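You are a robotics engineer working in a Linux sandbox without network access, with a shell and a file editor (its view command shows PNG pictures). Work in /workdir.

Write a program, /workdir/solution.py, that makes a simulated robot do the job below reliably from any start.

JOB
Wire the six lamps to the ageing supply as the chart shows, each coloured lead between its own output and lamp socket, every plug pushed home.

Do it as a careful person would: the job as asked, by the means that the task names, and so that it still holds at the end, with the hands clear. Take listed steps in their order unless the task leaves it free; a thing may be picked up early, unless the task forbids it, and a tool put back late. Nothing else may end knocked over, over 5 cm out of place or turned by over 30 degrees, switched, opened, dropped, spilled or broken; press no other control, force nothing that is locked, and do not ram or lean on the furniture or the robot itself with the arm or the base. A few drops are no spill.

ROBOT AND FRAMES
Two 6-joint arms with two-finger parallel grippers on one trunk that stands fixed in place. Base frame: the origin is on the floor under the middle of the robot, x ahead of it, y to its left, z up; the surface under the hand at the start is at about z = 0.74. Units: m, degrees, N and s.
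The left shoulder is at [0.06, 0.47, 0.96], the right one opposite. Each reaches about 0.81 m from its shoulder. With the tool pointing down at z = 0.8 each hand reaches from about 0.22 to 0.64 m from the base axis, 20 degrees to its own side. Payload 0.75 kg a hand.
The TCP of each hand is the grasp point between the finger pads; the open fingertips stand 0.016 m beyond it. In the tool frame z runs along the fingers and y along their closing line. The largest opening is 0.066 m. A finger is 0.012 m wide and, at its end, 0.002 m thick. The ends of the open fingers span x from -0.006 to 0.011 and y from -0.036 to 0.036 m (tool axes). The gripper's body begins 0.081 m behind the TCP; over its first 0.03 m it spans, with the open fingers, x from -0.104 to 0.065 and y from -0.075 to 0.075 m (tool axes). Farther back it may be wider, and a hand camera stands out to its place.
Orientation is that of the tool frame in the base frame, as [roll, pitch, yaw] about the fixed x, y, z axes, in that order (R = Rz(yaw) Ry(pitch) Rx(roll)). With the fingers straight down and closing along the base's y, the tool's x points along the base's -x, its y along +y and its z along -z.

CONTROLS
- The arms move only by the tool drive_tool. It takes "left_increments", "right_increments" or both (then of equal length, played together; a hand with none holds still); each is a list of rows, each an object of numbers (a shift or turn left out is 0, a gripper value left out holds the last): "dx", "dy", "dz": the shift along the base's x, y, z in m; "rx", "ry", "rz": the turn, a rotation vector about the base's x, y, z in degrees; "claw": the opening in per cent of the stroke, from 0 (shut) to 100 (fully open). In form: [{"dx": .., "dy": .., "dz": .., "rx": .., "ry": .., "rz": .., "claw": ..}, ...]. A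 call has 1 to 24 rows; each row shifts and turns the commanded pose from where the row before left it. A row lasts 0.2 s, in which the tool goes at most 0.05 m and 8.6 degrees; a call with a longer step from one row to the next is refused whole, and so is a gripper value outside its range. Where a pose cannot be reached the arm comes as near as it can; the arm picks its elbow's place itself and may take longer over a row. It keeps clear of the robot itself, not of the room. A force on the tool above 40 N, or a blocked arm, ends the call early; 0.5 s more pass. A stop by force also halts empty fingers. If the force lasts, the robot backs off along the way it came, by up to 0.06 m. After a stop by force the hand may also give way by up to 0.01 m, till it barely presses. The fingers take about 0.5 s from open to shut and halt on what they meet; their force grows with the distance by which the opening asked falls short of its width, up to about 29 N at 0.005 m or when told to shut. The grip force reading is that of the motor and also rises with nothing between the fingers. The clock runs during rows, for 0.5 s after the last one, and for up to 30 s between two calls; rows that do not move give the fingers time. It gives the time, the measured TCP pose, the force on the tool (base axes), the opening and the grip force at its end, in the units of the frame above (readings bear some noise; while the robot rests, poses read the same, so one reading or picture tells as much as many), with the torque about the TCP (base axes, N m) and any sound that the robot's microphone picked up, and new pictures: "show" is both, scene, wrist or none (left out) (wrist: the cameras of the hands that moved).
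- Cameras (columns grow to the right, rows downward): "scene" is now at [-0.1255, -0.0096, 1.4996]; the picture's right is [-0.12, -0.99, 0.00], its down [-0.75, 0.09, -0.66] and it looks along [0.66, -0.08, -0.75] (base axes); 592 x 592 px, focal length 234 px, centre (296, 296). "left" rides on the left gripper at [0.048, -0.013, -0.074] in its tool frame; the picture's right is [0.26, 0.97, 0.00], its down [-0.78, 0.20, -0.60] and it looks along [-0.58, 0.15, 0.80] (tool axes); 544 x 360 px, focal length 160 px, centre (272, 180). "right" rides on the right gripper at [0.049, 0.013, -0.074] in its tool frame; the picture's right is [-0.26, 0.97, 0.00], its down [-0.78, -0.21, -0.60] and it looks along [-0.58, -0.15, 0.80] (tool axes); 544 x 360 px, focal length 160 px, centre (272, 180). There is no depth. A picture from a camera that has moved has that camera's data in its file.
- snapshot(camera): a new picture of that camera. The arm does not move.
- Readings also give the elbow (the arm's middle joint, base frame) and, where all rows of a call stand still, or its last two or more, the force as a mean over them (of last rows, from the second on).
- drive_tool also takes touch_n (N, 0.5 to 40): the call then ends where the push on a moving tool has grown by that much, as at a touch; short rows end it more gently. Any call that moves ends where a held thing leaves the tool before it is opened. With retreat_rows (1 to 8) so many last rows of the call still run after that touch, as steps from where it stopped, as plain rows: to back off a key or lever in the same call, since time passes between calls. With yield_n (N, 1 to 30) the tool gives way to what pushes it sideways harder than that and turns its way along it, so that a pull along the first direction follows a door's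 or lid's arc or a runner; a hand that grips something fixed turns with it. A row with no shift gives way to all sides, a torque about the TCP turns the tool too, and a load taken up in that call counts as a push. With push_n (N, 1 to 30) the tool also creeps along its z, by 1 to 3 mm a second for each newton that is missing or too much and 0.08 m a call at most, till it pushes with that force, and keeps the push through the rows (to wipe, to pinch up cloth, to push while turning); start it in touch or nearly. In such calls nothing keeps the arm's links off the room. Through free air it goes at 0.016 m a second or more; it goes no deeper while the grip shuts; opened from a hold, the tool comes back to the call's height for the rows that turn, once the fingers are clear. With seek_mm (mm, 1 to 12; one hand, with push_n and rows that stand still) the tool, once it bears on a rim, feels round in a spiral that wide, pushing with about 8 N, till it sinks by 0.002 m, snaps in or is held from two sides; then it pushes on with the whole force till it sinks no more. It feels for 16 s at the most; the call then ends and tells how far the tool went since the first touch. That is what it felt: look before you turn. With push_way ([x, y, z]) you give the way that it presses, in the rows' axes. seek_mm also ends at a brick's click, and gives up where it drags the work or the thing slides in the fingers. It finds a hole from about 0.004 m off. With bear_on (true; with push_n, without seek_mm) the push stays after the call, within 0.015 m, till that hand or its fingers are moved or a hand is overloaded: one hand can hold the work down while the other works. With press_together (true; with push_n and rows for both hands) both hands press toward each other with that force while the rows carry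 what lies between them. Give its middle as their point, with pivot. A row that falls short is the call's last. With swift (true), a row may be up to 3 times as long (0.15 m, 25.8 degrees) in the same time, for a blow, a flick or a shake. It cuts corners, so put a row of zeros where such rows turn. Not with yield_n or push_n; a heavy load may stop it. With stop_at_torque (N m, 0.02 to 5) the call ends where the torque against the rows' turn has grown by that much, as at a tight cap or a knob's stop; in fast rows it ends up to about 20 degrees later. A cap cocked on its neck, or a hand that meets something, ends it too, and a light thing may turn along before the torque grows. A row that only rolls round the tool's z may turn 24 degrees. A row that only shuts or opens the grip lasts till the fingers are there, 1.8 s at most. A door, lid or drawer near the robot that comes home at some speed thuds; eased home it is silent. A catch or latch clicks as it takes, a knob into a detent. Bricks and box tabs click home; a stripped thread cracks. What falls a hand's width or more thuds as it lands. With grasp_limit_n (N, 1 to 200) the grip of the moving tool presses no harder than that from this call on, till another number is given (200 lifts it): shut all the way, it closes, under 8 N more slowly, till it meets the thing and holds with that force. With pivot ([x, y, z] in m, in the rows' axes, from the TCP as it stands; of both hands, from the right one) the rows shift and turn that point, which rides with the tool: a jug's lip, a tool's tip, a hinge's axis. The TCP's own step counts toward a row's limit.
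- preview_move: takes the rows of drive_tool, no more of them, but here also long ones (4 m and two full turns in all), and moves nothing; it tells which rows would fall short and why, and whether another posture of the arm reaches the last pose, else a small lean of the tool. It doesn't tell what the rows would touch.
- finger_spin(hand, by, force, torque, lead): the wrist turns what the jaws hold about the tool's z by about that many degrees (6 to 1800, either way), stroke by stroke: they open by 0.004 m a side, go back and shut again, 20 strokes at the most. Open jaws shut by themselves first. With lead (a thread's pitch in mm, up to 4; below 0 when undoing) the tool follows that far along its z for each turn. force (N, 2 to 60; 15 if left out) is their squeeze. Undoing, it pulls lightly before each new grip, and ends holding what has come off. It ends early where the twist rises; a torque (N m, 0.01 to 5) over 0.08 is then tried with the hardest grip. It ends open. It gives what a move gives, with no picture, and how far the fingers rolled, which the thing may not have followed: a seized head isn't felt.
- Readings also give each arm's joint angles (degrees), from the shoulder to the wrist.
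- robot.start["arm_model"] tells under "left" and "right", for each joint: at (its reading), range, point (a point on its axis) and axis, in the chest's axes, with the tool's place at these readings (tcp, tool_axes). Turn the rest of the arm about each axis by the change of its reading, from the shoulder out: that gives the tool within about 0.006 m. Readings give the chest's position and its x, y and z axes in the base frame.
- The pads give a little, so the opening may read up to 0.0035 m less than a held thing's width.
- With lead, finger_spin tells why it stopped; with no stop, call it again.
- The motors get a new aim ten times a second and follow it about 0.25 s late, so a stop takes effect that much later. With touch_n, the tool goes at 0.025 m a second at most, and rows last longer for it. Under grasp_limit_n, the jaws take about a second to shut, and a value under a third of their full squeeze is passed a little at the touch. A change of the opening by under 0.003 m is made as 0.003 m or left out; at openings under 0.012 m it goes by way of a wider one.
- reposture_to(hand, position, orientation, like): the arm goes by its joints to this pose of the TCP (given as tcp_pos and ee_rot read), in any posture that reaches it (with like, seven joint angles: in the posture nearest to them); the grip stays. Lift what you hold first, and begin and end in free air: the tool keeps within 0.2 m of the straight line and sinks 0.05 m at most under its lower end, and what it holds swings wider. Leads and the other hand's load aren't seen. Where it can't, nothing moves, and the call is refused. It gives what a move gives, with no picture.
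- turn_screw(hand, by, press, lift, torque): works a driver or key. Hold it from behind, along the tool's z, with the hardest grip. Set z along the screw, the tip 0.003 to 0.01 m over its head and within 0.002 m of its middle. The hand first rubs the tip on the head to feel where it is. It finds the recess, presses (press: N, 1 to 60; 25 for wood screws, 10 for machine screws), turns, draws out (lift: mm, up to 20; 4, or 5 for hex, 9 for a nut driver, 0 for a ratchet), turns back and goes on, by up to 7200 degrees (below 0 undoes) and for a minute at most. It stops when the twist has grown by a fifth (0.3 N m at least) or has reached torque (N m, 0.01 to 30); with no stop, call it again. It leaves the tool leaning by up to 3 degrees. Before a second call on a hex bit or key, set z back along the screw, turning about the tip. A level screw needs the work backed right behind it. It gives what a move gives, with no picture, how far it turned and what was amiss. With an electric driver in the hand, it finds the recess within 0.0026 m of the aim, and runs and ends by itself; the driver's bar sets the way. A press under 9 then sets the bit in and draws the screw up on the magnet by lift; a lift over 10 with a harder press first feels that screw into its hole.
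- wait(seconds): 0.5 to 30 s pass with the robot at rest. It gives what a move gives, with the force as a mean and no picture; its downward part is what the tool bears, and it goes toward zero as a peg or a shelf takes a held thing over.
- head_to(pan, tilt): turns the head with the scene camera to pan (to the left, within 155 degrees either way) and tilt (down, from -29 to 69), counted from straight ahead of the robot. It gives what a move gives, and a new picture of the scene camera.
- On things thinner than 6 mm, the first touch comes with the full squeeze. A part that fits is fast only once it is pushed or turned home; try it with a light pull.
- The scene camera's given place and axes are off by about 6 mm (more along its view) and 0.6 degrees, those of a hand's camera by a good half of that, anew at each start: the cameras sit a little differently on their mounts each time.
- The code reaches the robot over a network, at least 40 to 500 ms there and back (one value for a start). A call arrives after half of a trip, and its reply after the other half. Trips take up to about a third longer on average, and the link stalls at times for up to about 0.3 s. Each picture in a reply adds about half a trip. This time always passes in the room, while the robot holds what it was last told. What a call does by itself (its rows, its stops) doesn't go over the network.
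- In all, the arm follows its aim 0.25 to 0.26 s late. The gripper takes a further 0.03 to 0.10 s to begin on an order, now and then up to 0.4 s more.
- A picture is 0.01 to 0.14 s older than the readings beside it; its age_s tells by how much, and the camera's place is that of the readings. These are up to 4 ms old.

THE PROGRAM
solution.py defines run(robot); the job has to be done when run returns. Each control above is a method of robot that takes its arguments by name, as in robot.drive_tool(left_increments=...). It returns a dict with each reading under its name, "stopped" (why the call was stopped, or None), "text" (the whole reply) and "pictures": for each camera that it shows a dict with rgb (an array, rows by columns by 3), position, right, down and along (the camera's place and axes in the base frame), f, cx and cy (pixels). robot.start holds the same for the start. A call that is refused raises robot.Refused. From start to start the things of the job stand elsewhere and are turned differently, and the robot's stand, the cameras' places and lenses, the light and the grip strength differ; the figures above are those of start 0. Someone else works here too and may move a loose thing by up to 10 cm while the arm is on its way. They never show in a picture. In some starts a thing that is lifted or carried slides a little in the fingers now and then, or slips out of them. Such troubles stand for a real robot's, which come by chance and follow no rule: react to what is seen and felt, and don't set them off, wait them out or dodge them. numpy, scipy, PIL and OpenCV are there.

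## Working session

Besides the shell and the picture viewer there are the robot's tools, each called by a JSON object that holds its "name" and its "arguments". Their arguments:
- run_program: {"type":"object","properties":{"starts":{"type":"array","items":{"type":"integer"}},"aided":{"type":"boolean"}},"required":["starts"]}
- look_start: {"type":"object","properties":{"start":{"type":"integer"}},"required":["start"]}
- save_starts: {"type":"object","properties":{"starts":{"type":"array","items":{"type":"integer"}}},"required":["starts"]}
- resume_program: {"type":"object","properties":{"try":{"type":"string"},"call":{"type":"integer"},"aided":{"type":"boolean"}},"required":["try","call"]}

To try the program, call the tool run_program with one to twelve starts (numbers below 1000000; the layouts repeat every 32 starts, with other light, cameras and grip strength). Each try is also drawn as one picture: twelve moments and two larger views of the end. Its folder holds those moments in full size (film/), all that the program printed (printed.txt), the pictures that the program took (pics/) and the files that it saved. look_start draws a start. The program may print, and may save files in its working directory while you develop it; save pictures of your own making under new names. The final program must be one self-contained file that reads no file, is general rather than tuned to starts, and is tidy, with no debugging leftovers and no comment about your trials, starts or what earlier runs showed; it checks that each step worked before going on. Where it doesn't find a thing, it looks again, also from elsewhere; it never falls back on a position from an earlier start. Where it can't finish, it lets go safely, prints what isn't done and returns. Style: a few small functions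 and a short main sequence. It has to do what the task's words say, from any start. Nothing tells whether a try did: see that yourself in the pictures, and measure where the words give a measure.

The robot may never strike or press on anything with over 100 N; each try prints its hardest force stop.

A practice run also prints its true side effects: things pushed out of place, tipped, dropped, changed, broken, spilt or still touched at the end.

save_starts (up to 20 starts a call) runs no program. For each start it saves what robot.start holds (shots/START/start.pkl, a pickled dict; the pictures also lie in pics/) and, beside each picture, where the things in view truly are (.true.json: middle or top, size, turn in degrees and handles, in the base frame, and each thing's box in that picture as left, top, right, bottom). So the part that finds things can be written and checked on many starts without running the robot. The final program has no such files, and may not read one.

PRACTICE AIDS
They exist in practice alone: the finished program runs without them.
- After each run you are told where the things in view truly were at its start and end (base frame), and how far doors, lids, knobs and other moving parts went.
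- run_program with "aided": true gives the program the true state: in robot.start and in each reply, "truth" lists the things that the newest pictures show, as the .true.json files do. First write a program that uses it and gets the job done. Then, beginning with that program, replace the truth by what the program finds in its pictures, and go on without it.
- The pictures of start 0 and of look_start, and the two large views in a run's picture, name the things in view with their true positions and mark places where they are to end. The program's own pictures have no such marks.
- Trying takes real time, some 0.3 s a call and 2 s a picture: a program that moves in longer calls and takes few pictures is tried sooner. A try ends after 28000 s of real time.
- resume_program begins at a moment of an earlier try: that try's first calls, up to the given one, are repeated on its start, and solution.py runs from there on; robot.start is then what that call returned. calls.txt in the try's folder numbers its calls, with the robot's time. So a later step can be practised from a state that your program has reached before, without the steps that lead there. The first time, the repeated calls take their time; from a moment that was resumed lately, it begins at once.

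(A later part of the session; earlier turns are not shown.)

```bash
cd /workdir && cat src/40_cell.py src/50_see.py
```

```text
# ---------------------------------------------------------------- the work cell

class Cell:
    """The robot, its calibrated arms and what has been plugged so far."""

    def __init__(self, robot):
        self.robot, self.chart = robot, {}
        self.plugged, self.home = {}, set()  # the colour in each socket; where the plug was seen to be home
        self.goes, self.failures = dict.fromkeys(HUES, 0), dict.fromkeys(HUES, 0)
        self.arms = [Arm(robot, name, robot.start) for name in ("left", "right")]
        self.scene, self.dice = None, np.random.default_rng(0)

    def anchor(self, colour):
        """The socket that holds an end of this lead, or None."""
        return next((socket for socket in self.plugged if self.plugged[socket] == colour), None)

    def popped(self):
        return any("pop" in arm.heard for arm in self.arms)

    def nearest(self, y):
        """The arms, the one whose shoulder is nearer to this y first."""
        return sorted(self.arms, key=lambda arm: abs(arm.shoulder[1] - y))

    def park(self, *arms):
        for arm in arms or self.arms:
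            home = arm.base @ tool_pose((0.36, arm.side * 0.5, BENCH_Z + 0.26))
            if np.linalg.norm(gap(arm.pose, home)[:3]) > 0.04:
                arm.travel(home, self.plugged)

    def go(self, arm, goal):
        self.park(*[other for other in self.arms if other is not arm])
        arm.travel(goal, self.plugged)

    def fits(self, arm, tool, opening=OPENING, margin=7 * MM, but=None):
        plugged = [name for name in self.plugged if name != but]
        return clearance(tool, opening, plugged) > margin and arm.reach(tool) is not None

    def near(self, arm, place, heading=0.0, tilt=25.0):
        """A tool pose to look from, drawn towards the arm's shoulder till it is within reach."""
        for draw, less, lean in itertools.product(np.arange(0, 0.5, 0.03), (0, 10, 20), (0, -15)):
            way = unit((arm.shoulder - place) * [0.3, 1, 0])
            tool = tool_pose(place + draw * way, heading, tilt - less, arm.side * lean)
            if self.fits(arm, tool, FULL_OPENING, 0.012):
                return tool
        raise Trouble(f"the {arm.name} arm cannot look there")

    def survey(self):
        self.park()
        return View(self.robot.snapshot(camera="scene")["pictures"]["scene"], self.scene)

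    def look(self, arm):
        """A hand camera's picture that also serves to correct the arm's calibration."""
        view = arm.look()
        arm.calibrate(view)
        return view


def find_station(cell):
    """With the hands out of the way, find the station and read its chart till two looks agree."""
    for arm in cell.arms:
        arm.move(tool_pose((0.36, arm.side * 0.5, 0.26)))
    charts = []
    for pan, tilt in ((0, 45), (0, 50), (5, 48), (-5, 52), (10, 50), (-10, 46), (0, 54), (0, 40)):
        view = View(cell.robot.head_to(pan=pan, tilt=tilt)["pictures"]["scene"])
        with contextlib.suppress(Trouble):
            station = locate_station(view)
            charts.append(read_chart(view))
            say("station", station[:3, 3] * 1000, charts[-1]); note("station", station)  #DEV
            if charts[-1] in charts[:-1]:
                cell.scene, cell.chart = view.pose, charts[-1]
                for arm in cell.arms:
                    arm.base = np.linalg.inv(station)
                    arm.fixed_at = arm.pose
                return
    raise Trouble("the supply and its chart could not be made out")


def calibrate_arm(cell, arm):
    """Show the hand camera its own fingers and the station's front from several sides."""
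    mounted, fixes = False, 0
    for x, y, z, heading, tilt in 2 * [(-0.12, 0.15, 0.18, -10, 45), (-0.09, 0.03, 0.13, -20, 40),
                                       (-0.09, 0.32, 0.15, -20, 30), (-0.07, 0.2, 0.11, 15, 30)]:
        cell.go(arm, cell.near(arm, (x, arm.side * y, z), arm.side * heading, tilt))
        if not mounted:
            view = arm.look()
            view.pose = arm.mount
            mounted = fit_mount(view, arm.opening)
            arm.mount = view.pose if mounted else arm.mount
            say("mount", mounted)  #DEV
        fixes += mounted and arm.calibrate(arm.look())
        if fixes == 4:
            return
    raise Trouble(f"the {arm.name} hand camera could not be calibrated")


# ---------------------------------------------------------------- seeing plugs

PINCH = frame((-12.4 * MM, 0, 0))  # the point on a plug where the fingers take it
SIGHT_LINE = PINCH @ turned("y", 35)  # its x runs along the hand camera's view of a held plug
ON_BENCH = spread((5, 5, 1), (10, 5, 10))
IN_HAND = spread((1, 0.5, 1), (2, 5, 1.5), SIGHT_LINE)
SLIPPED = spread((2, 0.5, 2), (2, 5, 1.5), SIGHT_LINE)
IN_SOCKET = spread((4, 0.3, 0.3), (12, 1, 1))
ASKEW = spread((2, 4, 4), (15, 10, 10))


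def seat_of(socket, roll=0.0):
    return frame((0, SOCKET_Y[socket], SOCKET_Z)) @ turned("x", roll)


def hide_plugged(cell, view):
    for socket in cell.plugged:
        view.hidden = painted(view, view.hidden, apply(seat_of(socket), np.vstack(PLUG_PARTS) * [1.2, 1.3, 1.3]), 1)
    return view


def distance(plug, other):
    return np.linalg.norm(middle_of(plug) - middle_of(other))


def alike(plug, other, shift, degrees):
    return distance(plug, other) < shift and plug[:3, 0] @ other[:3, 0] > np.cos(np.radians(degrees))


def fit_loose(view, colour, guess):
    """Fit a plug near a guess: lying flat or, twisted by its cable, on an edge or on its nose."""
    best = fit_plug(view, colour, guess, ON_BENCH)
    for pitch, roll in itertools.product((0, 14, 30), (0, 30, -30)):
        if best[1] < 0.8:
            start = lying(*middle_of(guess)[:2], heading_of(guess)) @ frame((13 * MM, 0, 0.7 * MM))
            start = start @ turned("y", pitch) @ turned("x", roll)
            towards = view.pose[:3, 3] - middle_of(start)
            start = shifted(start, *(towards / towards[2] * [1, 1, 0] * (middle_of(start)[2] - LYING_Z)))
            plug, share = fit_plug(view, colour, start, ON_BENCH, (7, 5, 3, 2, 1.5))
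            best = max(best, (plug, share - pitch / 300), key=lambda fit: fit[1])
    return best


def painted(view, image, points, value):
    """A copy of a picture with the outline of these points filled in."""
    return cv2.fillConvexPoly(image.copy(), cv2.convexHull(view.project(points).astype(np.int32)), value)


def trailing(view, colour, plug):
    """How much more of the lead's colour shows behind a plug's body than ahead of it."""
    amount = painted(view, colourness(view, colour, strict=True) * (1 - view.hidden), apply(plug, PLUG_PARTS[0]), 0)
    spots = MM * np.array([[(end * x - 13.6, y, -2) for x in range(17, 44, 2) for y in range(-6, 7, 2)] for end in (-1, 1)])
    behind, ahead = sample(amount, view.project(apply(plug, spots))).mean(1)
    return behind - ahead


def loose_plugs(view, colour, guesses=(), least=0.58):
    """The plugs that a hand camera's picture confirms, each with the share of its outline seen.

    A lesser share will do for one that lies where it was expected."""
    starts = [*guesses, *(plug for _, plug in search_plugs(view, colour, 2))]
    starts += [plug @ frame((-27 * MM, 0, 0)) @ turned("z", 180) for plug in starts]
    found, fits = [], [fit_loose(view, colour, start) for start in starts]
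    for plug, share in sorted(fits, key=lambda fit: -fit[1] - 0.4 * trailing(view, colour, fit[0])):
        expected = any(distance(plug, guess) < 12 * MM for guess in guesses)
        if share > (least if expected else 0.72) and -15 < pitch_of(plug) < 45 \
                and all(distance(plug, other) > 11 * MM for _, other in found):
            found.append((share, plug))
    return found


def sight_plug(view, colour, guess, bold):
    """The plug nearest to the guess in a hand camera's picture, or None. A bold look makes do with less."""
    found = loose_plugs(view, colour, [guess], 0.4 if bold else 0.58)
    say("sight", *[f"{s:.2f}{pm(p)}" for s, p in found])  #DEV
    plug = min(found, key=lambda find: distance(find[1], guess) - 0.05 * find[0], default=(0, None))[1]
    if plug is not None and covered(view, colour, plug):
        raise Trouble(f"a cable lies over the {colour} plug")
    return plug


def sweep(cell, colour):
    """Look for a lead's loose plugs with the hand cameras, all along the bench."""
    for y, arm in itertools.product((0.1, 0.3, 0.48), cell.arms):
        cell.go(arm, cell.near(arm, (-0.22, arm.side * y, 0.13), tilt=0))
        arm.grip(FULL_OPENING)
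        found = loose_plugs(hide_plugged(cell, cell.look(arm)), colour)
        say("sweep", arm.name, y, *[pm(p) for _, p in found])  #DEV
        if found:
            return found
    raise Trouble(f"no loose {colour} plug was found")


def find_plugs(cell, colour, scene):
    """The loose plugs of a lead in the scene picture, each with its score."""
    return [find for find in search_plugs(scene, colour, 1 if cell.anchor(colour) else 2) if find[0] > 0.6]


def lead_places(scene, colour):
    """The places on the bench, 2 mm apart, that have a lead's colour."""
    x, y = np.meshgrid(np.arange(-0.29, 0, 2 * MM), np.arange(-0.62, 0.62, 2 * MM))
    places = np.stack([x, y, 0 * x + CABLE_Z], -1)
    return places[sample(colourness(scene, colour, strict=True), scene.project(places)) > 0.3]


def clutter(view):
    """How strongly each pixel has the colour of any lead."""
    return np.max([colourness(view, colour, strict=True) for colour in HUES], 0) * (1 - view.hidden)


def crowding(view, places):
    """How densely leads lie around each place."""
    around = MM * np.array([(x, y, 0) for x in range(-24, 25, 4) for y in range(-24, 25, 4)])
    return sample(clutter(view), view.project(places[:, None] + around)).mean(1)


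def covered(view, colour, plug):
    """Whether another lead lies over a plug, where the fingers would carry it along."""
    inside = painted(view, 0 * view.hidden, apply(plug, PLUG_PARTS[0] * [0.65, 0.8, 0.8]), 1)
    others = np.max([colourness(view, other, strict=True) for other in HUES if other != colour], 0)
    say("cover", round(((others > 0.5) * inside * (1 - view.hidden)).sum() / max(inside.sum(), 1), 2))  #DEV
    return ((others > 0.5) * inside * (1 - view.hidden)).sum() > 0.08 * inside.sum()


def cable_beside(view, plug):
    """Whether a cable lies where the fingers would come down."""
    spots = MM * np.array([[(x, side * y, 0) for x in range(-20, -4, 2)] for side in (1, -1) for y in range(9, 16)])
    spots = apply(lying(*plug[:2, 3], heading_of(plug)), spots) * [1, 1, 0] + [0, 0, CABLE_Z]
    amount = painted(view, clutter(view), apply(plug, PLUG_PARTS[0] * [1, 1.2, 1.2]), 0)
    return (sample(amount, view.project(spots)) > 0.5).sum() > 5


def sight_held(cell, arm, colour, held):
    """The held plug's pose on the tool; it may have turned or slid since it was last seen.

    A plug that is held over its corners counts as square to the fingers, as its pin is round."""
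    if not PLUG_WIDTHS[0] < arm.opening < PLUG_WIDTHS[1]:
        raise Trouble(f"the {colour} plug has slipped out")
    view = cell.look(arm)
    view.hidden = finger_mask(view, np.linalg.inv(arm.pose) @ view.pose, arm.opening, (-arm.side,))
    corner = np.interp(arm.opening / MM, (12, 14.5, 16, 16.9), (0, 13, 26, 45))

    def best(moves, covariance):
        options = []
        for (x, z, pitch), roll in itertools.product(moves, {corner, -corner} if corner > 4 else {0}):
            start = held @ PINCH @ frame((x * MM, 0, z * MM)) @ turned("y", pitch) @ np.linalg.inv(PINCH)
            plug, share = fit_plug(view, colour, arm.pose @ start @ turned("x", roll), covariance)
            options.append((share - np.hypot(x, z) / 100 - abs(pitch) / 300, plug @ turned("x", -roll)))
        return max(options, key=lambda option: option[0])

    share, plug = best([(0, 0, 0), (0, 0, -10)], IN_HAND)
    if share < 0.6:
        other = best(itertools.product((0, -5, 5), (0, -3, 3), (0, -15, 15, -30)), SLIPPED)
        share, plug = other if other[0] > share + 0.05 else (share, plug)
    say("held", pm(np.linalg.inv(HELD) @ np.linalg.inv(arm.pose) @ plug), round(share, 2), "at", pm(plug))  #DEV
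    note("held", dict(colour=colour, plug=plug, tool=arm.pose, before=held, share=share, opening=arm.opening))  #DEV
    return np.linalg.inv(arm.pose) @ plug, share > 0.45


def sight_plugged(view, colour, socket):
    """The pose of the plug that sits in a socket or hangs askew by it, or None."""
    fits = [fit_plug(view, colour, shifted(seat_of(socket, roll), x * MM), IN_SOCKET)
            for x in (0, -4, -8) for roll in (0, -22, 22, 45)]
    if max(share for _, share in fits) < 0.7:
        for y, z, yaw, pitch in itertools.product((0, -9, 9), (0, -7), (0, -20, 20), (0, -20)):
            start = shifted(seat_of(socket), -4 * MM, y * MM, z * MM) @ turned("z", yaw) @ turned("y", pitch)
            plug, share = fit_plug(view, colour, start, ASKEW)
            fits.append((plug, share - 0.15))
    plug, share = max(fits, key=lambda fit: fit[1])
    say("seated", socket, pm(np.linalg.inv(seat_of(socket)) @ plug), round(share, 2))  #DEV
    return plug if share > 0.5 and plug[0, 3] > -0.012 else None


def stand_off(plug, socket):
    """How far a plug that sits straight in a socket stands off the panel; infinite for any other."""
    if plug is None or not alike(shifted(plug, -plug[0, 3]), seat_of(socket), 2.5 * MM, 7):
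        return np.inf
    return -plug[0, 3]
```

```bash
cd /workdir && cat src/60_grip.py src/70_handle.py
```

```text
# ---------------------------------------------------------------- choosing grips

TILT = 27


def grip_pose(thing, style, floor, opening=14 * MM):
    """The tool astride the thing's origin, with its lower fingertip at the floor's height."""
    swivel, tilt, lean = style
    tool = tool_pose(thing[:3, 3], heading_of(thing) + swivel, tilt, lean)
    lowest = apply(tool, fingers_at(opening))[:, 2].min()
    return tool @ frame((0, 0, (floor - lowest) / tool[2, 2]))


def plug_grip(plug, style, high=False):
    """A grip on a plug; a high one keeps the fingertips above the cables."""
    swivel, tilt, lean = style
    tilt += np.clip(pitch_of(plug) - 4, 0, 18) * np.cos(np.radians(swivel))
    floor = max(middle_of(plug)[2] - 6.5 * MM, 5.5 * MM if high else 1.5 * MM)
    return grip_pose(plug @ PINCH, (swivel, tilt, lean), floor)


def awkwardness(style):
    swivel, tilt, lean = style
    return abs((swivel + 90) % 180 - 90) / 12 + abs(tilt - TILT) / 16 + (lean / 12) ** 2 + (swivel > 90) / 2


STYLES = sorted(itertools.product((0, 15, -15, 30, -30, 180, 165, 195, 150, 210), (TILT, 34, 21, 10, 0, -12),
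                                  (0, 10, -10, 20, -20)), key=awkwardness)
DIRECT_STYLES = [style for style in STYLES if style[0] < 90 and style[1] > 20]
HELD = np.linalg.inv(plug_grip(lying(0, 0, 0), STYLES[0])) @ lying(0, 0, 0)
SEAT_TURNS = sorted(itertools.product((0, 10, -10, 20, -20, 30, -30), (0, 3, -3, 6, -6)),
                    key=lambda turn: abs(turn[0]) + 5 * abs(turn[1]))


def can_grip(cell, arm, tool):
    return all(cell.fits(arm, shifted(tool, z=z)) for z in (0, 0.05))


def choose_seat(cell, arm, socket, held, turns=SEAT_TURNS):
    """The plug's seat, rolled and a little pitched so that the hand fits there, or None."""
    for roll, pitch in turns:
        seat = seat_of(socket, roll) @ turned("y", pitch)
        tool = seat @ np.linalg.inv(held)
        if cell.fits(arm, tool, margin=2 * MM, but=socket) and arm.reach(shifted(tool, -0.05)) is not None:
            return seat
    return None


def direct_grips(cell, plug, socket, styles=DIRECT_STYLES):
    """For each arm that can take the plug straight to the socket: cost, arm and style."""
    for arm in cell.arms:
        seats = {}
        for tilt in {style[1] for style in styles}:
            held = np.linalg.inv(plug_grip(lying(0, 0, 0), (0, tilt, 0))) @ lying(0, 0, 0)
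            seats[tilt] = choose_seat(cell, arm, socket, held, [turn for turn in SEAT_TURNS if not turn[1]])
        for style in styles:
            if seats[style[1]] is not None and can_grip(cell, arm, plug_grip(plug, style)):
                stretch = max(abs(arm.shoulder[1] - SOCKET_Y[socket]) - 0.47, 0)
                yield awkwardness(style) + 3 * abs(seats[style[1]][2, 1]) + 20 * stretch, arm, style
                break


def choose_grip(cell, plug, socket):
    """The cheapest grip as cost, arm, style and whether it serves for plugging in.

    There is none for a plug that lies beneath a plugged one."""
    ends = apply(plug, [(0, 0, 0), (-0.03, 0, 0)])
    if any(x > -0.055 and abs(y - SOCKET_Y[name]) < 0.022 for x, y, _ in ends for name in cell.plugged):
        return None
    options = [(*option, True) for option in direct_grips(cell, plug, socket)]
    for arm in cell.arms if not options or min(option[0] for option in options) > 4 else ():
        style = next((style for style in STYLES if can_grip(cell, arm, plug_grip(plug, style))), None)
        if style is not None:
            options.append((4 + awkwardness(style), arm, style, False))
    return min(options, key=lambda option: option[0], default=None)


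# ---------------------------------------------------------------- handling plugs

FINGERTIP = np.array([2.5 * MM, 0, 12 * MM])
PIN_TIP = np.array([PIN, 0, 0])


def close_on(arm, tool, least, most, short=3.5 * MM, steps=5):
    """Sink onto a grip pose, or a little short of it, and shut the fingers; checks the width of what they hold."""
    left = arm.creep(apply(tool, FINGERTIP), 2, steps, FINGERTIP)
    say("sunk", left * 1000, arm.force)  #DEV
    if abs(left[2]) > short or np.linalg.norm(left[:2]) > 6 * MM:
        raise Trouble("something is in the fingers' way")
    arm.grip(0)
    say("closed", left * 1000, arm.opening, arm.force)  #DEV
    if not least < arm.opening < most:
        raise Trouble(f"the fingers hold {arm.opening / MM:.0f} mm")


def release(arm):
    arm.grip(OPENING)
    arm.move(arm.pose @ frame((0, 0, -0.012)), shifted(arm.pose, -0.01, 0, 0.035), stride=0.012)


def hover_over(cell, colour, plug, socket):
    """Bring a hand over a plug, following it if it lies elsewhere by then."""
    for _ in range(3):
        choice = choose_grip(cell, plug, socket)
        if choice is None:
            raise Trouble(f"there is no room to grip the {colour} plug")
        _, arm, style, direct = choice
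        say("pick", arm.name, style, direct, pm(plug))  #DEV
        cell.go(arm, shifted(plug_grip(plug, style), z=0.05))
        arm.grip(OPENING)
        view = hide_plugged(cell, cell.look(arm))
        before, plug = plug, sight_plug(view, colour, plug, bold=cell.goes[colour] > 5)
        if plug is None:
            raise Trouble(f"no {colour} plug lies there")
        if alike(before, plug, 4 * MM, 6) or alike(before, plug, 0.025, 25) and can_grip(cell, arm, plug_grip(plug, style)):
            return arm, style, direct, plug, cable_beside(view, plug)
    raise Trouble(f"the {colour} plug could not be approached")


def lift(cell, arm, plug):
    """Raise a gripped plug, after drawing its pin from under any cable that it could hook."""
    drawn = shifted(arm.pose, *(-16 * MM * plug[:2, 0]), 2 * MM)
    drawn = drawn if cell.fits(arm, drawn, margin=4 * MM) else arm.pose
    back = min(-0.07 - drawn[0, 3], 0)
    arm.move(drawn, shifted(drawn, back / 2, 0, 0.015), shifted(drawn, back, 0, 0.05), stride=0.02)


def pick_plug(cell, colour, plug, socket):
    """Take a plug off the bench. Returns the arm, the plug's pose on it and if it can go straight in."""
    arm, style, direct, plug, high = hover_over(cell, colour, plug, socket)
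    arm.move(shifted(plug_grip(plug, style), z=0.022))
    closer = sight_plug(hide_plugged(cell, cell.look(arm)), colour, plug, bold=False)
    if closer is not None and alike(closer, plug, 0.012, 32):
        plug = closer
    elif cell.goes[colour] < 3:
        raise Trouble(f"the {colour} plug is hidden or has moved")
    say("high", high)  #DEV
    close_on(arm, plug_grip(plug, style, high), *PLUG_WIDTHS, short=(3 if high else 5.5) * MM)
    pinch = apply(np.linalg.inv(arm.pose), apply(plug, PINCH[:3, 3])) * [1, 0, 1]
    along = unit(arm.pose[:3, :3].T @ plug[:3, 0] * [1, 0, 1])
    across = np.array([0, -np.sign(along[0]), 0])
    held = frame(pinch, np.c_[along, across, np.cross(along, across)]) @ np.linalg.inv(PINCH)
    note("gripped", dict(colour=colour, held=held, pose=arm.look().pose, tool=arm.pose, opening=arm.opening))  #DEV
    lift(cell, arm, plug)
    held, sure = sight_held(cell, arm, colour, held)
    return arm, held, direct and sure


def beyond(places, lamp):
    """How far places lie outward of a lamp's socket, as seen from the supply."""
    return (places[..., 1] - SOCKET_Y[lamp]) * np.sign(SOCKET_Y[lamp])


def lay_down(cell, arm, colour, held, socket, scene, aside=False):
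    """Lay the held plug on a free spot from which it can be taken straight to the socket.

    Laid aside, it is drawn outward, past where the cable will hang from the lead's lamp."""
    spots = np.array(list(itertools.product(np.arange(-0.2, -0.07, 0.02), np.arange(-0.54, 0.55, 0.03),
                                            range(-90, 91, 30))))
    places, now, lamp = np.c_[spots[:, :2], 0 * spots[:, 0]], middle_of(arm.pose @ held), cell.chart[colour][1]
    cost = 25 * crowding(scene, places)
    if aside:
        cost += (10 * np.abs(places[:, 0] - np.clip(now[0], -0.14, -0.08)) + 30 * np.abs(beyond(places, lamp) - 0.1)
                 + np.abs(spots[:, 2] - 90 * np.sign(SOCKET_Y[lamp])) / 50)
    else:
        cost += (2 * np.linalg.norm(places - now, axis=1) + 2 * np.abs(places[:, 1] - SOCKET_Y[socket])
                 + 2 * np.abs(places[:, 0] + 0.1) + np.abs(spots[:, 2]) / 150)
    if cell.anchor(colour):
        cost[np.hypot(places[:, 0], places[:, 1] - SOCKET_Y[cell.anchor(colour)]) > 0.36] = np.inf
    order = [k for k in np.argsort(cost) if cost[k] < np.inf]
    for easy, k in itertools.product((DIRECT_STYLES[:4], None), order):
        plug = lying(*spots[k]) @ np.linalg.inv(PINCH)
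        tool = plug @ np.linalg.inv(held)
        tool = shifted(tool, z=max(2 * MM - apply(tool, fingers_at(14 * MM))[:, 2].min(), 1.5 * MM))
        if can_grip(cell, arm, tool) and (easy is None or any(direct_grips(cell, plug, socket, easy))):
            say("lay down", spots[k], easy is None)  #DEV
            cell.go(arm, shifted(tool, z=0.05))
            arm.move(shifted(tool, z=0.015))
            arm.creep(tool[:3, 3], 2, 2)
            return release(arm)
    raise Trouble(f"there is no spot for the {colour} plug")


def push(arm, held):
    """Push the plug along its socket with rising force, then slacken; tells whether it snapped home."""
    tip, since = apply(held, PIN_TIP), len(arm.heard)
    force, more, step = 0, 0, 3 * MM
    with contextlib.suppress(Trouble):
        while force + more <= 18 and np.linalg.norm(arm.force) < 36 and apply(arm.pose, tip)[0] < 0.018:
            before, home = apply(arm.pose, tip)[0], "snap" in arm.heard[since:]
            arm.nudge((min(step, 1.5 * MM) if home else step, 0, 0), 0 if home else more, tip)
            force, step = force + more, np.clip(apply(arm.pose, tip)[0] - before, 0, 3 * MM)
            more = 3 if step < MM else 0
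            say("push", force, pm(arm.pose @ held), arm.force, arm.heard[since:])  #DEV
            if home:
                break
        arm.slacken()
    say("pushed", force, pm(arm.pose @ held), arm.force, arm.heard[since:])  #DEV
    return "snap" in arm.heard[since:] and "pop" not in arm.heard[since:]


def plug_in(cell, arm, colour, held, socket):
    """Bring the held plug to its socket and push it home. Returns the hold if that did not work."""
    seat = choose_seat(cell, arm, socket, held)
    if seat is None:
        return held
    cell.go(arm, shifted(seat, -0.08, 0, 0.02) @ np.linalg.inv(held))
    for rise in (0, 0, 1.2 * MM, -1.2 * MM):
        mouth = seat[:3, 3] + [0, 0, rise]
        held, sure = sight_held(cell, arm, colour, held)
        seat = choose_seat(cell, arm, socket, held)
        if not sure or seat is None:
            break
        arm.move(shifted(seat, -0.045) @ np.linalg.inv(held))
        arm.creep(mouth - [0.022, 0, 0], 0, 2, apply(held, PIN_TIP))
        held, sure = sight_held(cell, arm, colour, held)
        if sure and (arm.pose @ held)[:3, 0] @ seat[:3, 0] > np.cos(np.radians(4)):
            left = arm.creep(mouth - [4 * MM, 0, 0], 0, 4, apply(held, PIN_TIP))
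            for x in (3 * MM, 2 * MM):
                if np.linalg.norm(left[1:]) > 0.6 * MM:
                    left = arm.creep(mouth - [x, 0, 0], 0, 1, apply(held, PIN_TIP))
            if push(arm, held):
                cell.plugged[socket] = colour
                return release(arm)
            say("touch")  #DEV
        arm.move(shifted(arm.pose, -0.065 - (arm.pose @ held)[0, 3]), stride=0.015)
    return held


def take_plugged(arm, tool):
    arm.grip(OPENING)
    arm.move(shifted(tool, z=0.022))
    close_on(arm, tool, *PLUG_WIDTHS)


def check_socket(cell, socket, allowed=1.5 * MM):
    """Look at a plugged plug; tells whether it was home at first sight.

    If it stands off it is pushed again or, that failing, drawn out to start afresh."""
    seats = [(arm, choose_seat(cell, arm, socket, HELD)) for arm in cell.nearest(SOCKET_Y[socket])]
    arm, seat = min(seats, key=lambda option: option[1] is None)
    if seat is None:
        raise Trouble(f"socket {socket} is out of reach")
    tool, colour, depth = seat @ np.linalg.inv(HELD), cell.plugged[socket], np.inf
    untouched = True
    for back, up in ((0.01, 0.035), (0.02, 0.06), (0.01, 0.035)):
        if depth < np.inf:
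            say("EVENT reseat")  #DEV
            untouched, allowed = False, allowed + 0.3 * MM
            take_plugged(arm, shifted(tool, -depth))
            push(arm, HELD)
            release(arm)
        if np.linalg.norm(gap(arm.pose, shifted(tool, -back, 0, up))[:3]) > 0.012:
            cell.go(arm, shifted(tool, -back, 0, up))
        plug = sight_plugged(cell.look(arm), colour, socket)
        depth = stand_off(plug, socket)
        if depth < allowed:
            cell.home.add(socket)
            return untouched
    if plug is None:
        say("EVENT out" + socket)  #DEV
        del cell.plugged[socket]
    elif depth > 2.6 * MM and cell.goes[colour] < 20:
        say("EVENT pull" + socket)  #DEV
        take_plugged(arm, shifted(tool, *(middle_of(plug) - middle_of(seat))))
        arm.move(shifted(arm.pose, -0.07), stride=0.015)
        del cell.plugged[socket]
        let_go(cell)
    return False


def let_go(cell):
    """Set down whatever is held, open the fingers and rise clear."""
    for arm in cell.arms:
        try:
            tip = apply(arm.pose, fingers_at(14 * MM))[:, 2].min()
            if 2 * MM < arm.opening < 19 * MM and 8 * MM < tip < 0.15:
                back = min(0, -0.1 - arm.pose[0, 3])
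                arm.move(shifted(arm.pose, back), shifted(arm.pose, back, 0, 8 * MM - tip), stride=0.015)
            if tip < 0.15:
                release(arm)
        except Trouble:
            arm.grip(OPENING)
```

```bash
cd /workdir && cat src/80_tug.py src/90_job.py; cat dev/hook.py
```

```text
# ---------------------------------------------------------------- tugging a lead

STEP = 5 * MM
CABLE_STYLES = sorted(itertools.product((0, 20, -20, 40, -40, 180, 160, 200, 140, 220), (TILT, 34, 15, 0),
                                        (0, 12, -12, 22, -22)), key=awkwardness)


def trace_lead(views, colour, plug):
    """Points a step apart from a plug's tail along its cable to the front of the other plug.

    A beam search keeps the smooth courses that run over most of the lead's colour."""
    layers = [np.dstack([np.minimum(2 * colourness(view, colour, strict=True), 1), np.minimum(2 * clutter(view), 1),
                         np.ones_like(view.hidden)]) * (1 - view.hidden[..., None]) for view in views]
    starts = np.array(list(itertools.product(range(-6, 7, 3), range(160, 201, 10))))
    paths = apply(plug, [(-0.03, y * MM, 0) for y in starts[:, 0]])[:, None]
    headings, scores = np.radians(heading_of(plug) + starts[:, 1]), np.zeros(len(starts))
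    turns, best = np.radians(np.arange(-30, 31, 7.5)), (0, paths[0])
    for _ in range(102):
        parent, turn = (a.ravel() for a in np.meshgrid(np.arange(len(paths)), turns))
        heading = headings[parent] + turn
        points = paths[parent, -1] + STEP * np.c_[np.cos(heading), np.sin(heading), np.full(len(turn), -0.5)]
        points[:, 2] = np.maximum(points[:, 2], CABLE_Z)
        own, other, seen = np.max([sample(layer, view.project(points)[None])[0]
                                   for layer, view in zip(layers, views)], 0).T
        fresh = (np.linalg.norm(paths[parent, :-4] - points[:, None], axis=-1) > 7 * MM).all(1)
        score = (scores[parent] + own * fresh + (np.maximum(own, other) - 1) * seen / 2
                 - 1.5 * turn ** 2 - 0.1 - (points[:, 0] > 0))
        order = np.argsort(-score)
        cells = np.round(np.c_[points[:, :2] / (3 * MM), heading / 0.25])[order]
        keep = order[np.sort(np.unique(cells, axis=0, return_index=True)[1])[:500]]
        paths = np.concatenate([paths[parent[keep]], points[keep, None]], 1)
        headings, scores = heading[keep], score[keep]
        best = max(best, (scores[0], paths[0]), key=lambda option: option[0])
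    note("trace", dict(colour=colour, plug=plug, poses=[view.pose for view in views], path=best[1]))  #DEV
    return best[1]


def view_lead(cell, y):
    """Two pictures from above that together show the bench on either side of y."""
    arm, views = cell.nearest(y)[0], []
    for x in (-0.17, -0.07):
        cell.go(arm, cell.near(arm, (x, y, 0.19), -15 * arm.side, tilt=0))
        if arm.opening < 0.06:
            arm.grip(FULL_OPENING)
        views.append(cell.look(arm))
    return views


def choose_cable_grip(cell, views, course, whim):
    """A free place on the cable near the end of its course: arm, pose, style and the place's index.

    The greater the whim, the more the choice varies from one go to the next."""
    landing = MM * np.array([(x, side * y, 0) for x in range(-8, 9, 2) for y in range(8, 17, 2) for side in (1, -1)])
    clutters, best = [clutter(view) for view in views], (np.inf, None)
    for k in range(len(course) - 12, max(len(course) // 2 - 4, 14), -2):
        way = course[k + 2] - course[k - 2]
        cable = frame(course[k]) @ turned("z", np.degrees(np.arctan2(way[1], way[0])))
        crowded = max(sample(amount, view.project(apply(cable, landing))[None]).mean()
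                      for amount, view in zip(clutters, views))
        cost = 15 * STEP * (len(course) - k) + 25 * crowded + whim * cell.dice.random()
        for style, arm in itertools.product(CABLE_STYLES, cell.arms):
            if cost + awkwardness(style) / 2 < best[0] and can_grip(cell, arm, grip_pose(cable, style, 0)):
                best = cost + awkwardness(style) / 2, (arm, cable, style, k)
    if best[1] is None:
        raise Trouble("there is no room to grip the cable")
    return best[1]


def grip_cable(cell, arm, colour, cable, style):
    """Pinch a cable. One that stands off the bench sits loose above the fingertips, so they then try higher up."""
    cell.go(arm, shifted(grip_pose(cable, style, 0), z=0.06))
    arm.grip(OPENING)
    across = np.arange(-24, 25)
    for z in (0.035, 0.022):
        view = cell.look(arm)
        spots = MM * np.array([[(x, y, 0) for x in range(-6, 7, 2)] for y in across])
        seen = sample(colourness(view, colour, strict=True), view.project(apply(cable, spots))).mean(1)
        seen = gaussian_filter1d(seen, 1.5) * np.exp(-(across / 30) ** 2)
        say("cable", across[seen.argmax()], seen.max())  #DEV
        if seen.max() < 0.08:
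            raise Trouble(f"the {colour} cable is not there")
        cable = cable @ frame((0, across[seen.argmax()] * MM, 0))
        tool = grip_pose(cable, style, 0)
        if not cell.fits(arm, tool, margin=2 * MM):
            raise Trouble("there is no room to grip the cable")
        arm.move(shifted(tool, z=z))
    arm.creep(apply(grip_pose(cable, style, 2 * MM, OPENING), FINGERTIP), 2, 4, FINGERTIP)
    arm.slacken()
    arm.grip(11 * MM)
    close_on(arm, grip_pose(cable, style, 0.5 * MM, 5 * MM), -MM, 9.5 * MM, short=6 * MM, steps=2)
    for _ in range(3):
        if arm.opening < MM:
            arm.grip(16 * MM)
            arm.move(shifted(arm.pose, z=7 * MM))
            arm.grip(0)
            say("higher", arm.opening)  #DEV
    if arm.opening < MM:
        raise Trouble(f"the fingers missed the {colour} cable")


def tug(cell, colour, plug, socket, scene):
    """Draw a plug that cannot be gripped into the open by its cable. It need not show if the other is plugged."""
    anchor = cell.anchor(colour)
    known = seat_of(anchor) if anchor else plug
    views = view_lead(cell, np.mean([apply(pose, (-0.1, 0, 0))[1] for pose in (known, plug) if pose is not None]))
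    course = trace_lead(views, colour, known)
    course = course if anchor else np.vstack([course[::-1], apply(plug, [(-k * STEP, 0, 0) for k in range(5, -1, -1)])])
    arm, cable, style, k = choose_cable_grip(cell, views, course, cell.goes[colour] / 3)
    say("tug", arm.name, pm(cable), style, k, len(course), course[-1] * 1000)  #DEV
    grip_cable(cell, arm, colour, cable, style)
    start, end = arm.pose, course[-1] * [1, 1, 0]
    goals = np.array([(x, course[k, 1] + y, 0) for x in np.arange(-0.22, -0.05, 0.02) for y in np.arange(-0.2, 0.21, 0.02)])
    slack = np.minimum(np.linalg.norm(end - goals, axis=1), STEP * (len(course) - k))
    drawn, shifts = goals + unit(end - goals) * slack[:, None], goals - course[k] * [1, 1, 0]
    cost = (np.maximum(np.abs(drawn[:, 0] + 0.14), 0.03) + 0.05 * np.abs(drawn[:, 1] - SOCKET_Y[socket])
            + 0.5 * crowding(scene, drawn) + 0.4 * np.linalg.norm(shifts, axis=1)
            + 5 * np.maximum(0.055 - np.linalg.norm(drawn - end, axis=1), 0))
    if anchor:
        cost += 10 * (np.linalg.norm(goals - course[0], axis=1) > STEP * k - 0.02)
    shift = next((shifts[i] for i in np.argsort(cost) if can_grip(cell, arm, shifted(start, *shifts[i]))), np.zeros(3))
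    say("tug by", shift * 1000)  #DEV
    arm.grip(0, force=2.5)  # the cable slides rather than unplug anything
    say("clutch", arm.opening)  #DEV
    rise = max(0.036 - start[2, 3], 0)
    arm.move(shifted(start, *(0.015 * unit(shift))[:2], rise), shifted(start, *shift[:2], rise),
             shifted(start, *shift[:2], 0.02 - start[2, 3]), stride=0.02)
    say("tugged", arm.opening)  #DEV
    release(arm)


# ---------------------------------------------------------------- the job

def set_aside(cell, colour, plugs, scene):
    """Lay the foremost of these plugs outward of its lamp."""
    say("EVENT aside" + colour[0])  #DEV
    output = cell.chart[colour][0]
    arm, held, _ = pick_plug(cell, colour, min(plugs, key=lambda plug: middle_of(plug)[0]), output)
    lay_down(cell, arm, colour, held, output, scene, aside=True)


def clear_front(cell, colour):
    """Move one plug of an outer lamp's lead to the flank, if cables would come down on it."""
    scene, lamp = cell.survey(), cell.chart[colour][1]
    plugs = [plug for _, plug in find_plugs(cell, colour, scene) if beyond(middle_of(plug), lamp) < 0.05]
    if len(plugs) == 2 or any(beyond(middle_of(plug), lamp) < -0.015 for plug in plugs):
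        set_aside(cell, colour, plugs, scene)


def order_leads(cell):
    """Put the chart in working order, from the middle of the bench outward; the outer leads wait on the flanks."""
    outer = [colour for colour, (_, lamp) in cell.chart.items() if lamp in OUTER_LAMPS]
    for colour in 2 * outer:
        attempt(cell, clear_front, colour)
    scene = cell.survey()

    def rank(row):
        colour, (_, lamp) = row
        outward = lead_places(scene, colour)[:, 1] * np.sign(SOCKET_Y[lamp])
        return colour in outer, outward.sum() / max(len(outward), 1)

    cell.chart = dict(sorted(cell.chart.items(), key=rank))
    say("order", list(cell.chart))  #DEV


def next_lead(cell, scene):
    """The next lead in order. One that could be swept off the bench is made fast first; a stubborn one waits."""
    def rank(colour):
        brink = 0 if cell.anchor(colour) else np.sum(lead_places(scene, colour)[:, 0] < -0.26) > 15
        return cell.goes[colour] // 8, not brink

    return min((colour for colour, sockets in cell.chart.items() if set(sockets) - set(cell.plugged)), key=rank)


def overhung(plug, socket):
    """Whether the cable from this socket would come down over the plug."""
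    return socket.isalpha() and middle_of(plug)[0] > -0.2 and -0.15 < beyond(middle_of(plug), socket) < 0.05


def easiest_first(cell, found, socket):
    """Order loose plugs by how well they can be taken; the one that is left should lie well in the open."""
    def cost(find):
        score, plug = find
        grip, x = choose_grip(cell, plug, socket), middle_of(plug)[0]
        return ((20 if grip is None else grip[0]) + 15 * max(0.95 - score, 0) - 8 * overhung(plug, socket)
                - 80 * x - 200 * max(-0.22 - x, 0))

    return [plug for _, plug in sorted(found, key=cost)]


def carry(cell, colour, plug, socket, scene):
    """Take a plug to its socket, or to a spot from which that can be done."""
    arm, held, direct = pick_plug(cell, colour, plug, socket)
    if direct:
        held = plug_in(cell, arm, colour, held, socket)
    if socket in cell.plugged:
        cell.failures[colour] = 0
        check_socket(cell, socket)
    else:
        cell.failures[colour] = cell.goes[colour] // 4 % 2
        lay_down(cell, arm, colour, held, socket, scene)


def advance(cell):
    """One go at getting another plug into its socket, or at least nearer to that.

    A lead's lamp end goes first, which draws the lead to its own side."""
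    scene = hide_plugged(cell, cell.survey())
    colour = next_lead(cell, scene)
    output, lamp = cell.chart[colour]
    socket, failures = output if lamp in cell.plugged else lamp, cell.failures[colour]
    cell.goes[colour] += 1
    cell.failures[colour] += 1
    found = find_plugs(cell, colour, scene)
    say("found", colour, *[f"{s:.2f}{pm(p)[[0, 1, 5]].astype(int)}" for s, p in search_plugs(scene, colour)])  #DEV
    say("=====", colour, socket, cell.goes[colour], failures)  #DEV
    if cell.goes[colour] % 7 == 0:  # the plug may be hanging at its socket
        cell.plugged[socket] = colour
        return check_socket(cell, socket)
    if not cell.anchor(colour) and (not found or failures % 6 == 5):
        found = sweep(cell, colour)
    plugs = easiest_first(cell, found, socket)
    turn = failures % (len(plugs) + 1)
    if cell.goes[colour] == 1 and sum(overhung(plug, socket) for plug in plugs) == 2:
        set_aside(cell, colour, plugs, scene)
        cell.failures[colour] = 0
    elif turn == len(plugs) or choose_grip(cell, plugs[turn], socket) is None:
        tug(cell, colour, plugs[turn % len(plugs)] if plugs else None, socket, scene)
        cell.failures[colour] = 0
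    else:
        carry(cell, colour, plugs[turn], socket, scene)


def attempt(cell, step, *details):
    """Run a step; if it fails, let go of everything."""
    try:
        return step(cell, *details)
    except (Trouble, cell.robot.Refused) as trouble:
        say("TROUBLE", trouble)  #DEV
        return let_go(cell)


def inspect(cell, allowed=2 * MM):
    """Check every plugged plug afresh; tells whether all were home without a touch."""
    for arm in cell.arms:
        arm.heard = ""
    cell.home = set()
    checks = [attempt(cell, check_socket, socket, allowed) for socket in sorted(cell.plugged, key=SOCKET_Y.get)]
    return all(checks)


def wire(cell):
    """Plug in lead after lead. All plugs are inspected when one is heard to pop out, and at the end."""
    rounds = 0
    for _ in range(90):
        if cell.popped():
            inspect(cell)
        elif len(cell.plugged) < len(SOCKET_Y):
            attempt(cell, advance)
        else:
            rounds += 1
            settled = inspect(cell, min(0.9 + 0.3 * rounds, 2) * MM) or rounds >= 4
            if settled and len(cell.plugged) == len(SOCKET_Y) and not cell.popped():
                return


def report(cell):
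    undone = [socket for socket in SOCKET_Y if socket not in cell.home]
    for socket in undone:
        state = "its plug was not seen to be home" if socket in cell.plugged else "it has no plug"
        print(f"Not done: socket {socket}, {state}.")
    if not undone:
        print("All six leads are wired as the chart shows:", cell.chart)


def run(robot):
    cell = Cell(robot)
    try:
        find_station(cell)
        for arm in cell.arms:
            calibrate_arm(cell, arm)
        order_leads(cell)
        wire(cell)
    except (Trouble, robot.Refused) as trouble:
        print("Stopped:", trouble)
    attempt(cell, Cell.park)
    report(cell)

# ---- development logging
np.set_printoptions(precision=1, suppress=True, linewidth=200)
import pickle as _pickle, traceback as _tb, time as _time
_LOG = []
_NOTES = []
_COUNT = {}
class _Spy:
    def __init__(s, robot):
        s._r = robot; s.Refused = robot.Refused; s.start = robot.start; s._keep('start', {}, robot.start)
    def _keep(s, name, kw, r):
        k = {a: b for a, b in r.items() if a != 'pictures'}
        k['pictures'] = {}
        for c, p in (r.get('pictures') or {}).items():
            _COUNT[c] = _COUNT.get(c, -1) + 1
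            p['index'] = (c, _COUNT[c]); _COUNT['last'] = p['index']
            k['pictures'][c] = {a: b for a, b in p.items() if a != 'rgb'}
        _LOG.append((name, kw, k))
    def __getattr__(s, name):
        f = getattr(s._r, name)
        def call(**kw):
            r = f(**kw); s._keep(name, kw, r); return r
        return call
def say(*a):
    with np.printoptions(precision=2, suppress=True, linewidth=200):
        print(f'[{len(_LOG) - 1}]', *a, file=_OUT, flush=True)
_OUT = open('dev.txt', 'w')
def pm(p): return np.round(np.r_[p[:3, 3] * 1000, np.degrees(rotvec(p[:3, :3]))], 1)
def note(kind, *a):
    if kind == 'calibrate':
        arm, view, expected, shows, found, good = a
        g = gap(expected, view.pose)
        say('cal', arm.name, _COUNT['last'][1], shows.sum(), found.sum(), good, g[:3] * 1000, np.degrees(g[3:]))
        _NOTES.append((kind, _COUNT['last'], dict(pose=view.pose, expected=expected, shows=shows, found=found, tool=arm.pose, q=arm.q, mount=arm.mount, opening=arm.opening)))
    else:
        _NOTES.append((kind, _COUNT['last'], a[0]))
_run = run
def run(robot):
    spy = _Spy(robot)
    try:
        _run(spy); spy.snapshot(camera="scene")
    except Exception:
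        _tb.print_exc(file=__import__('sys').stdout)
    finally:
        _pickle.dump((_LOG, _NOTES), open('log.pkl', 'wb'))
```

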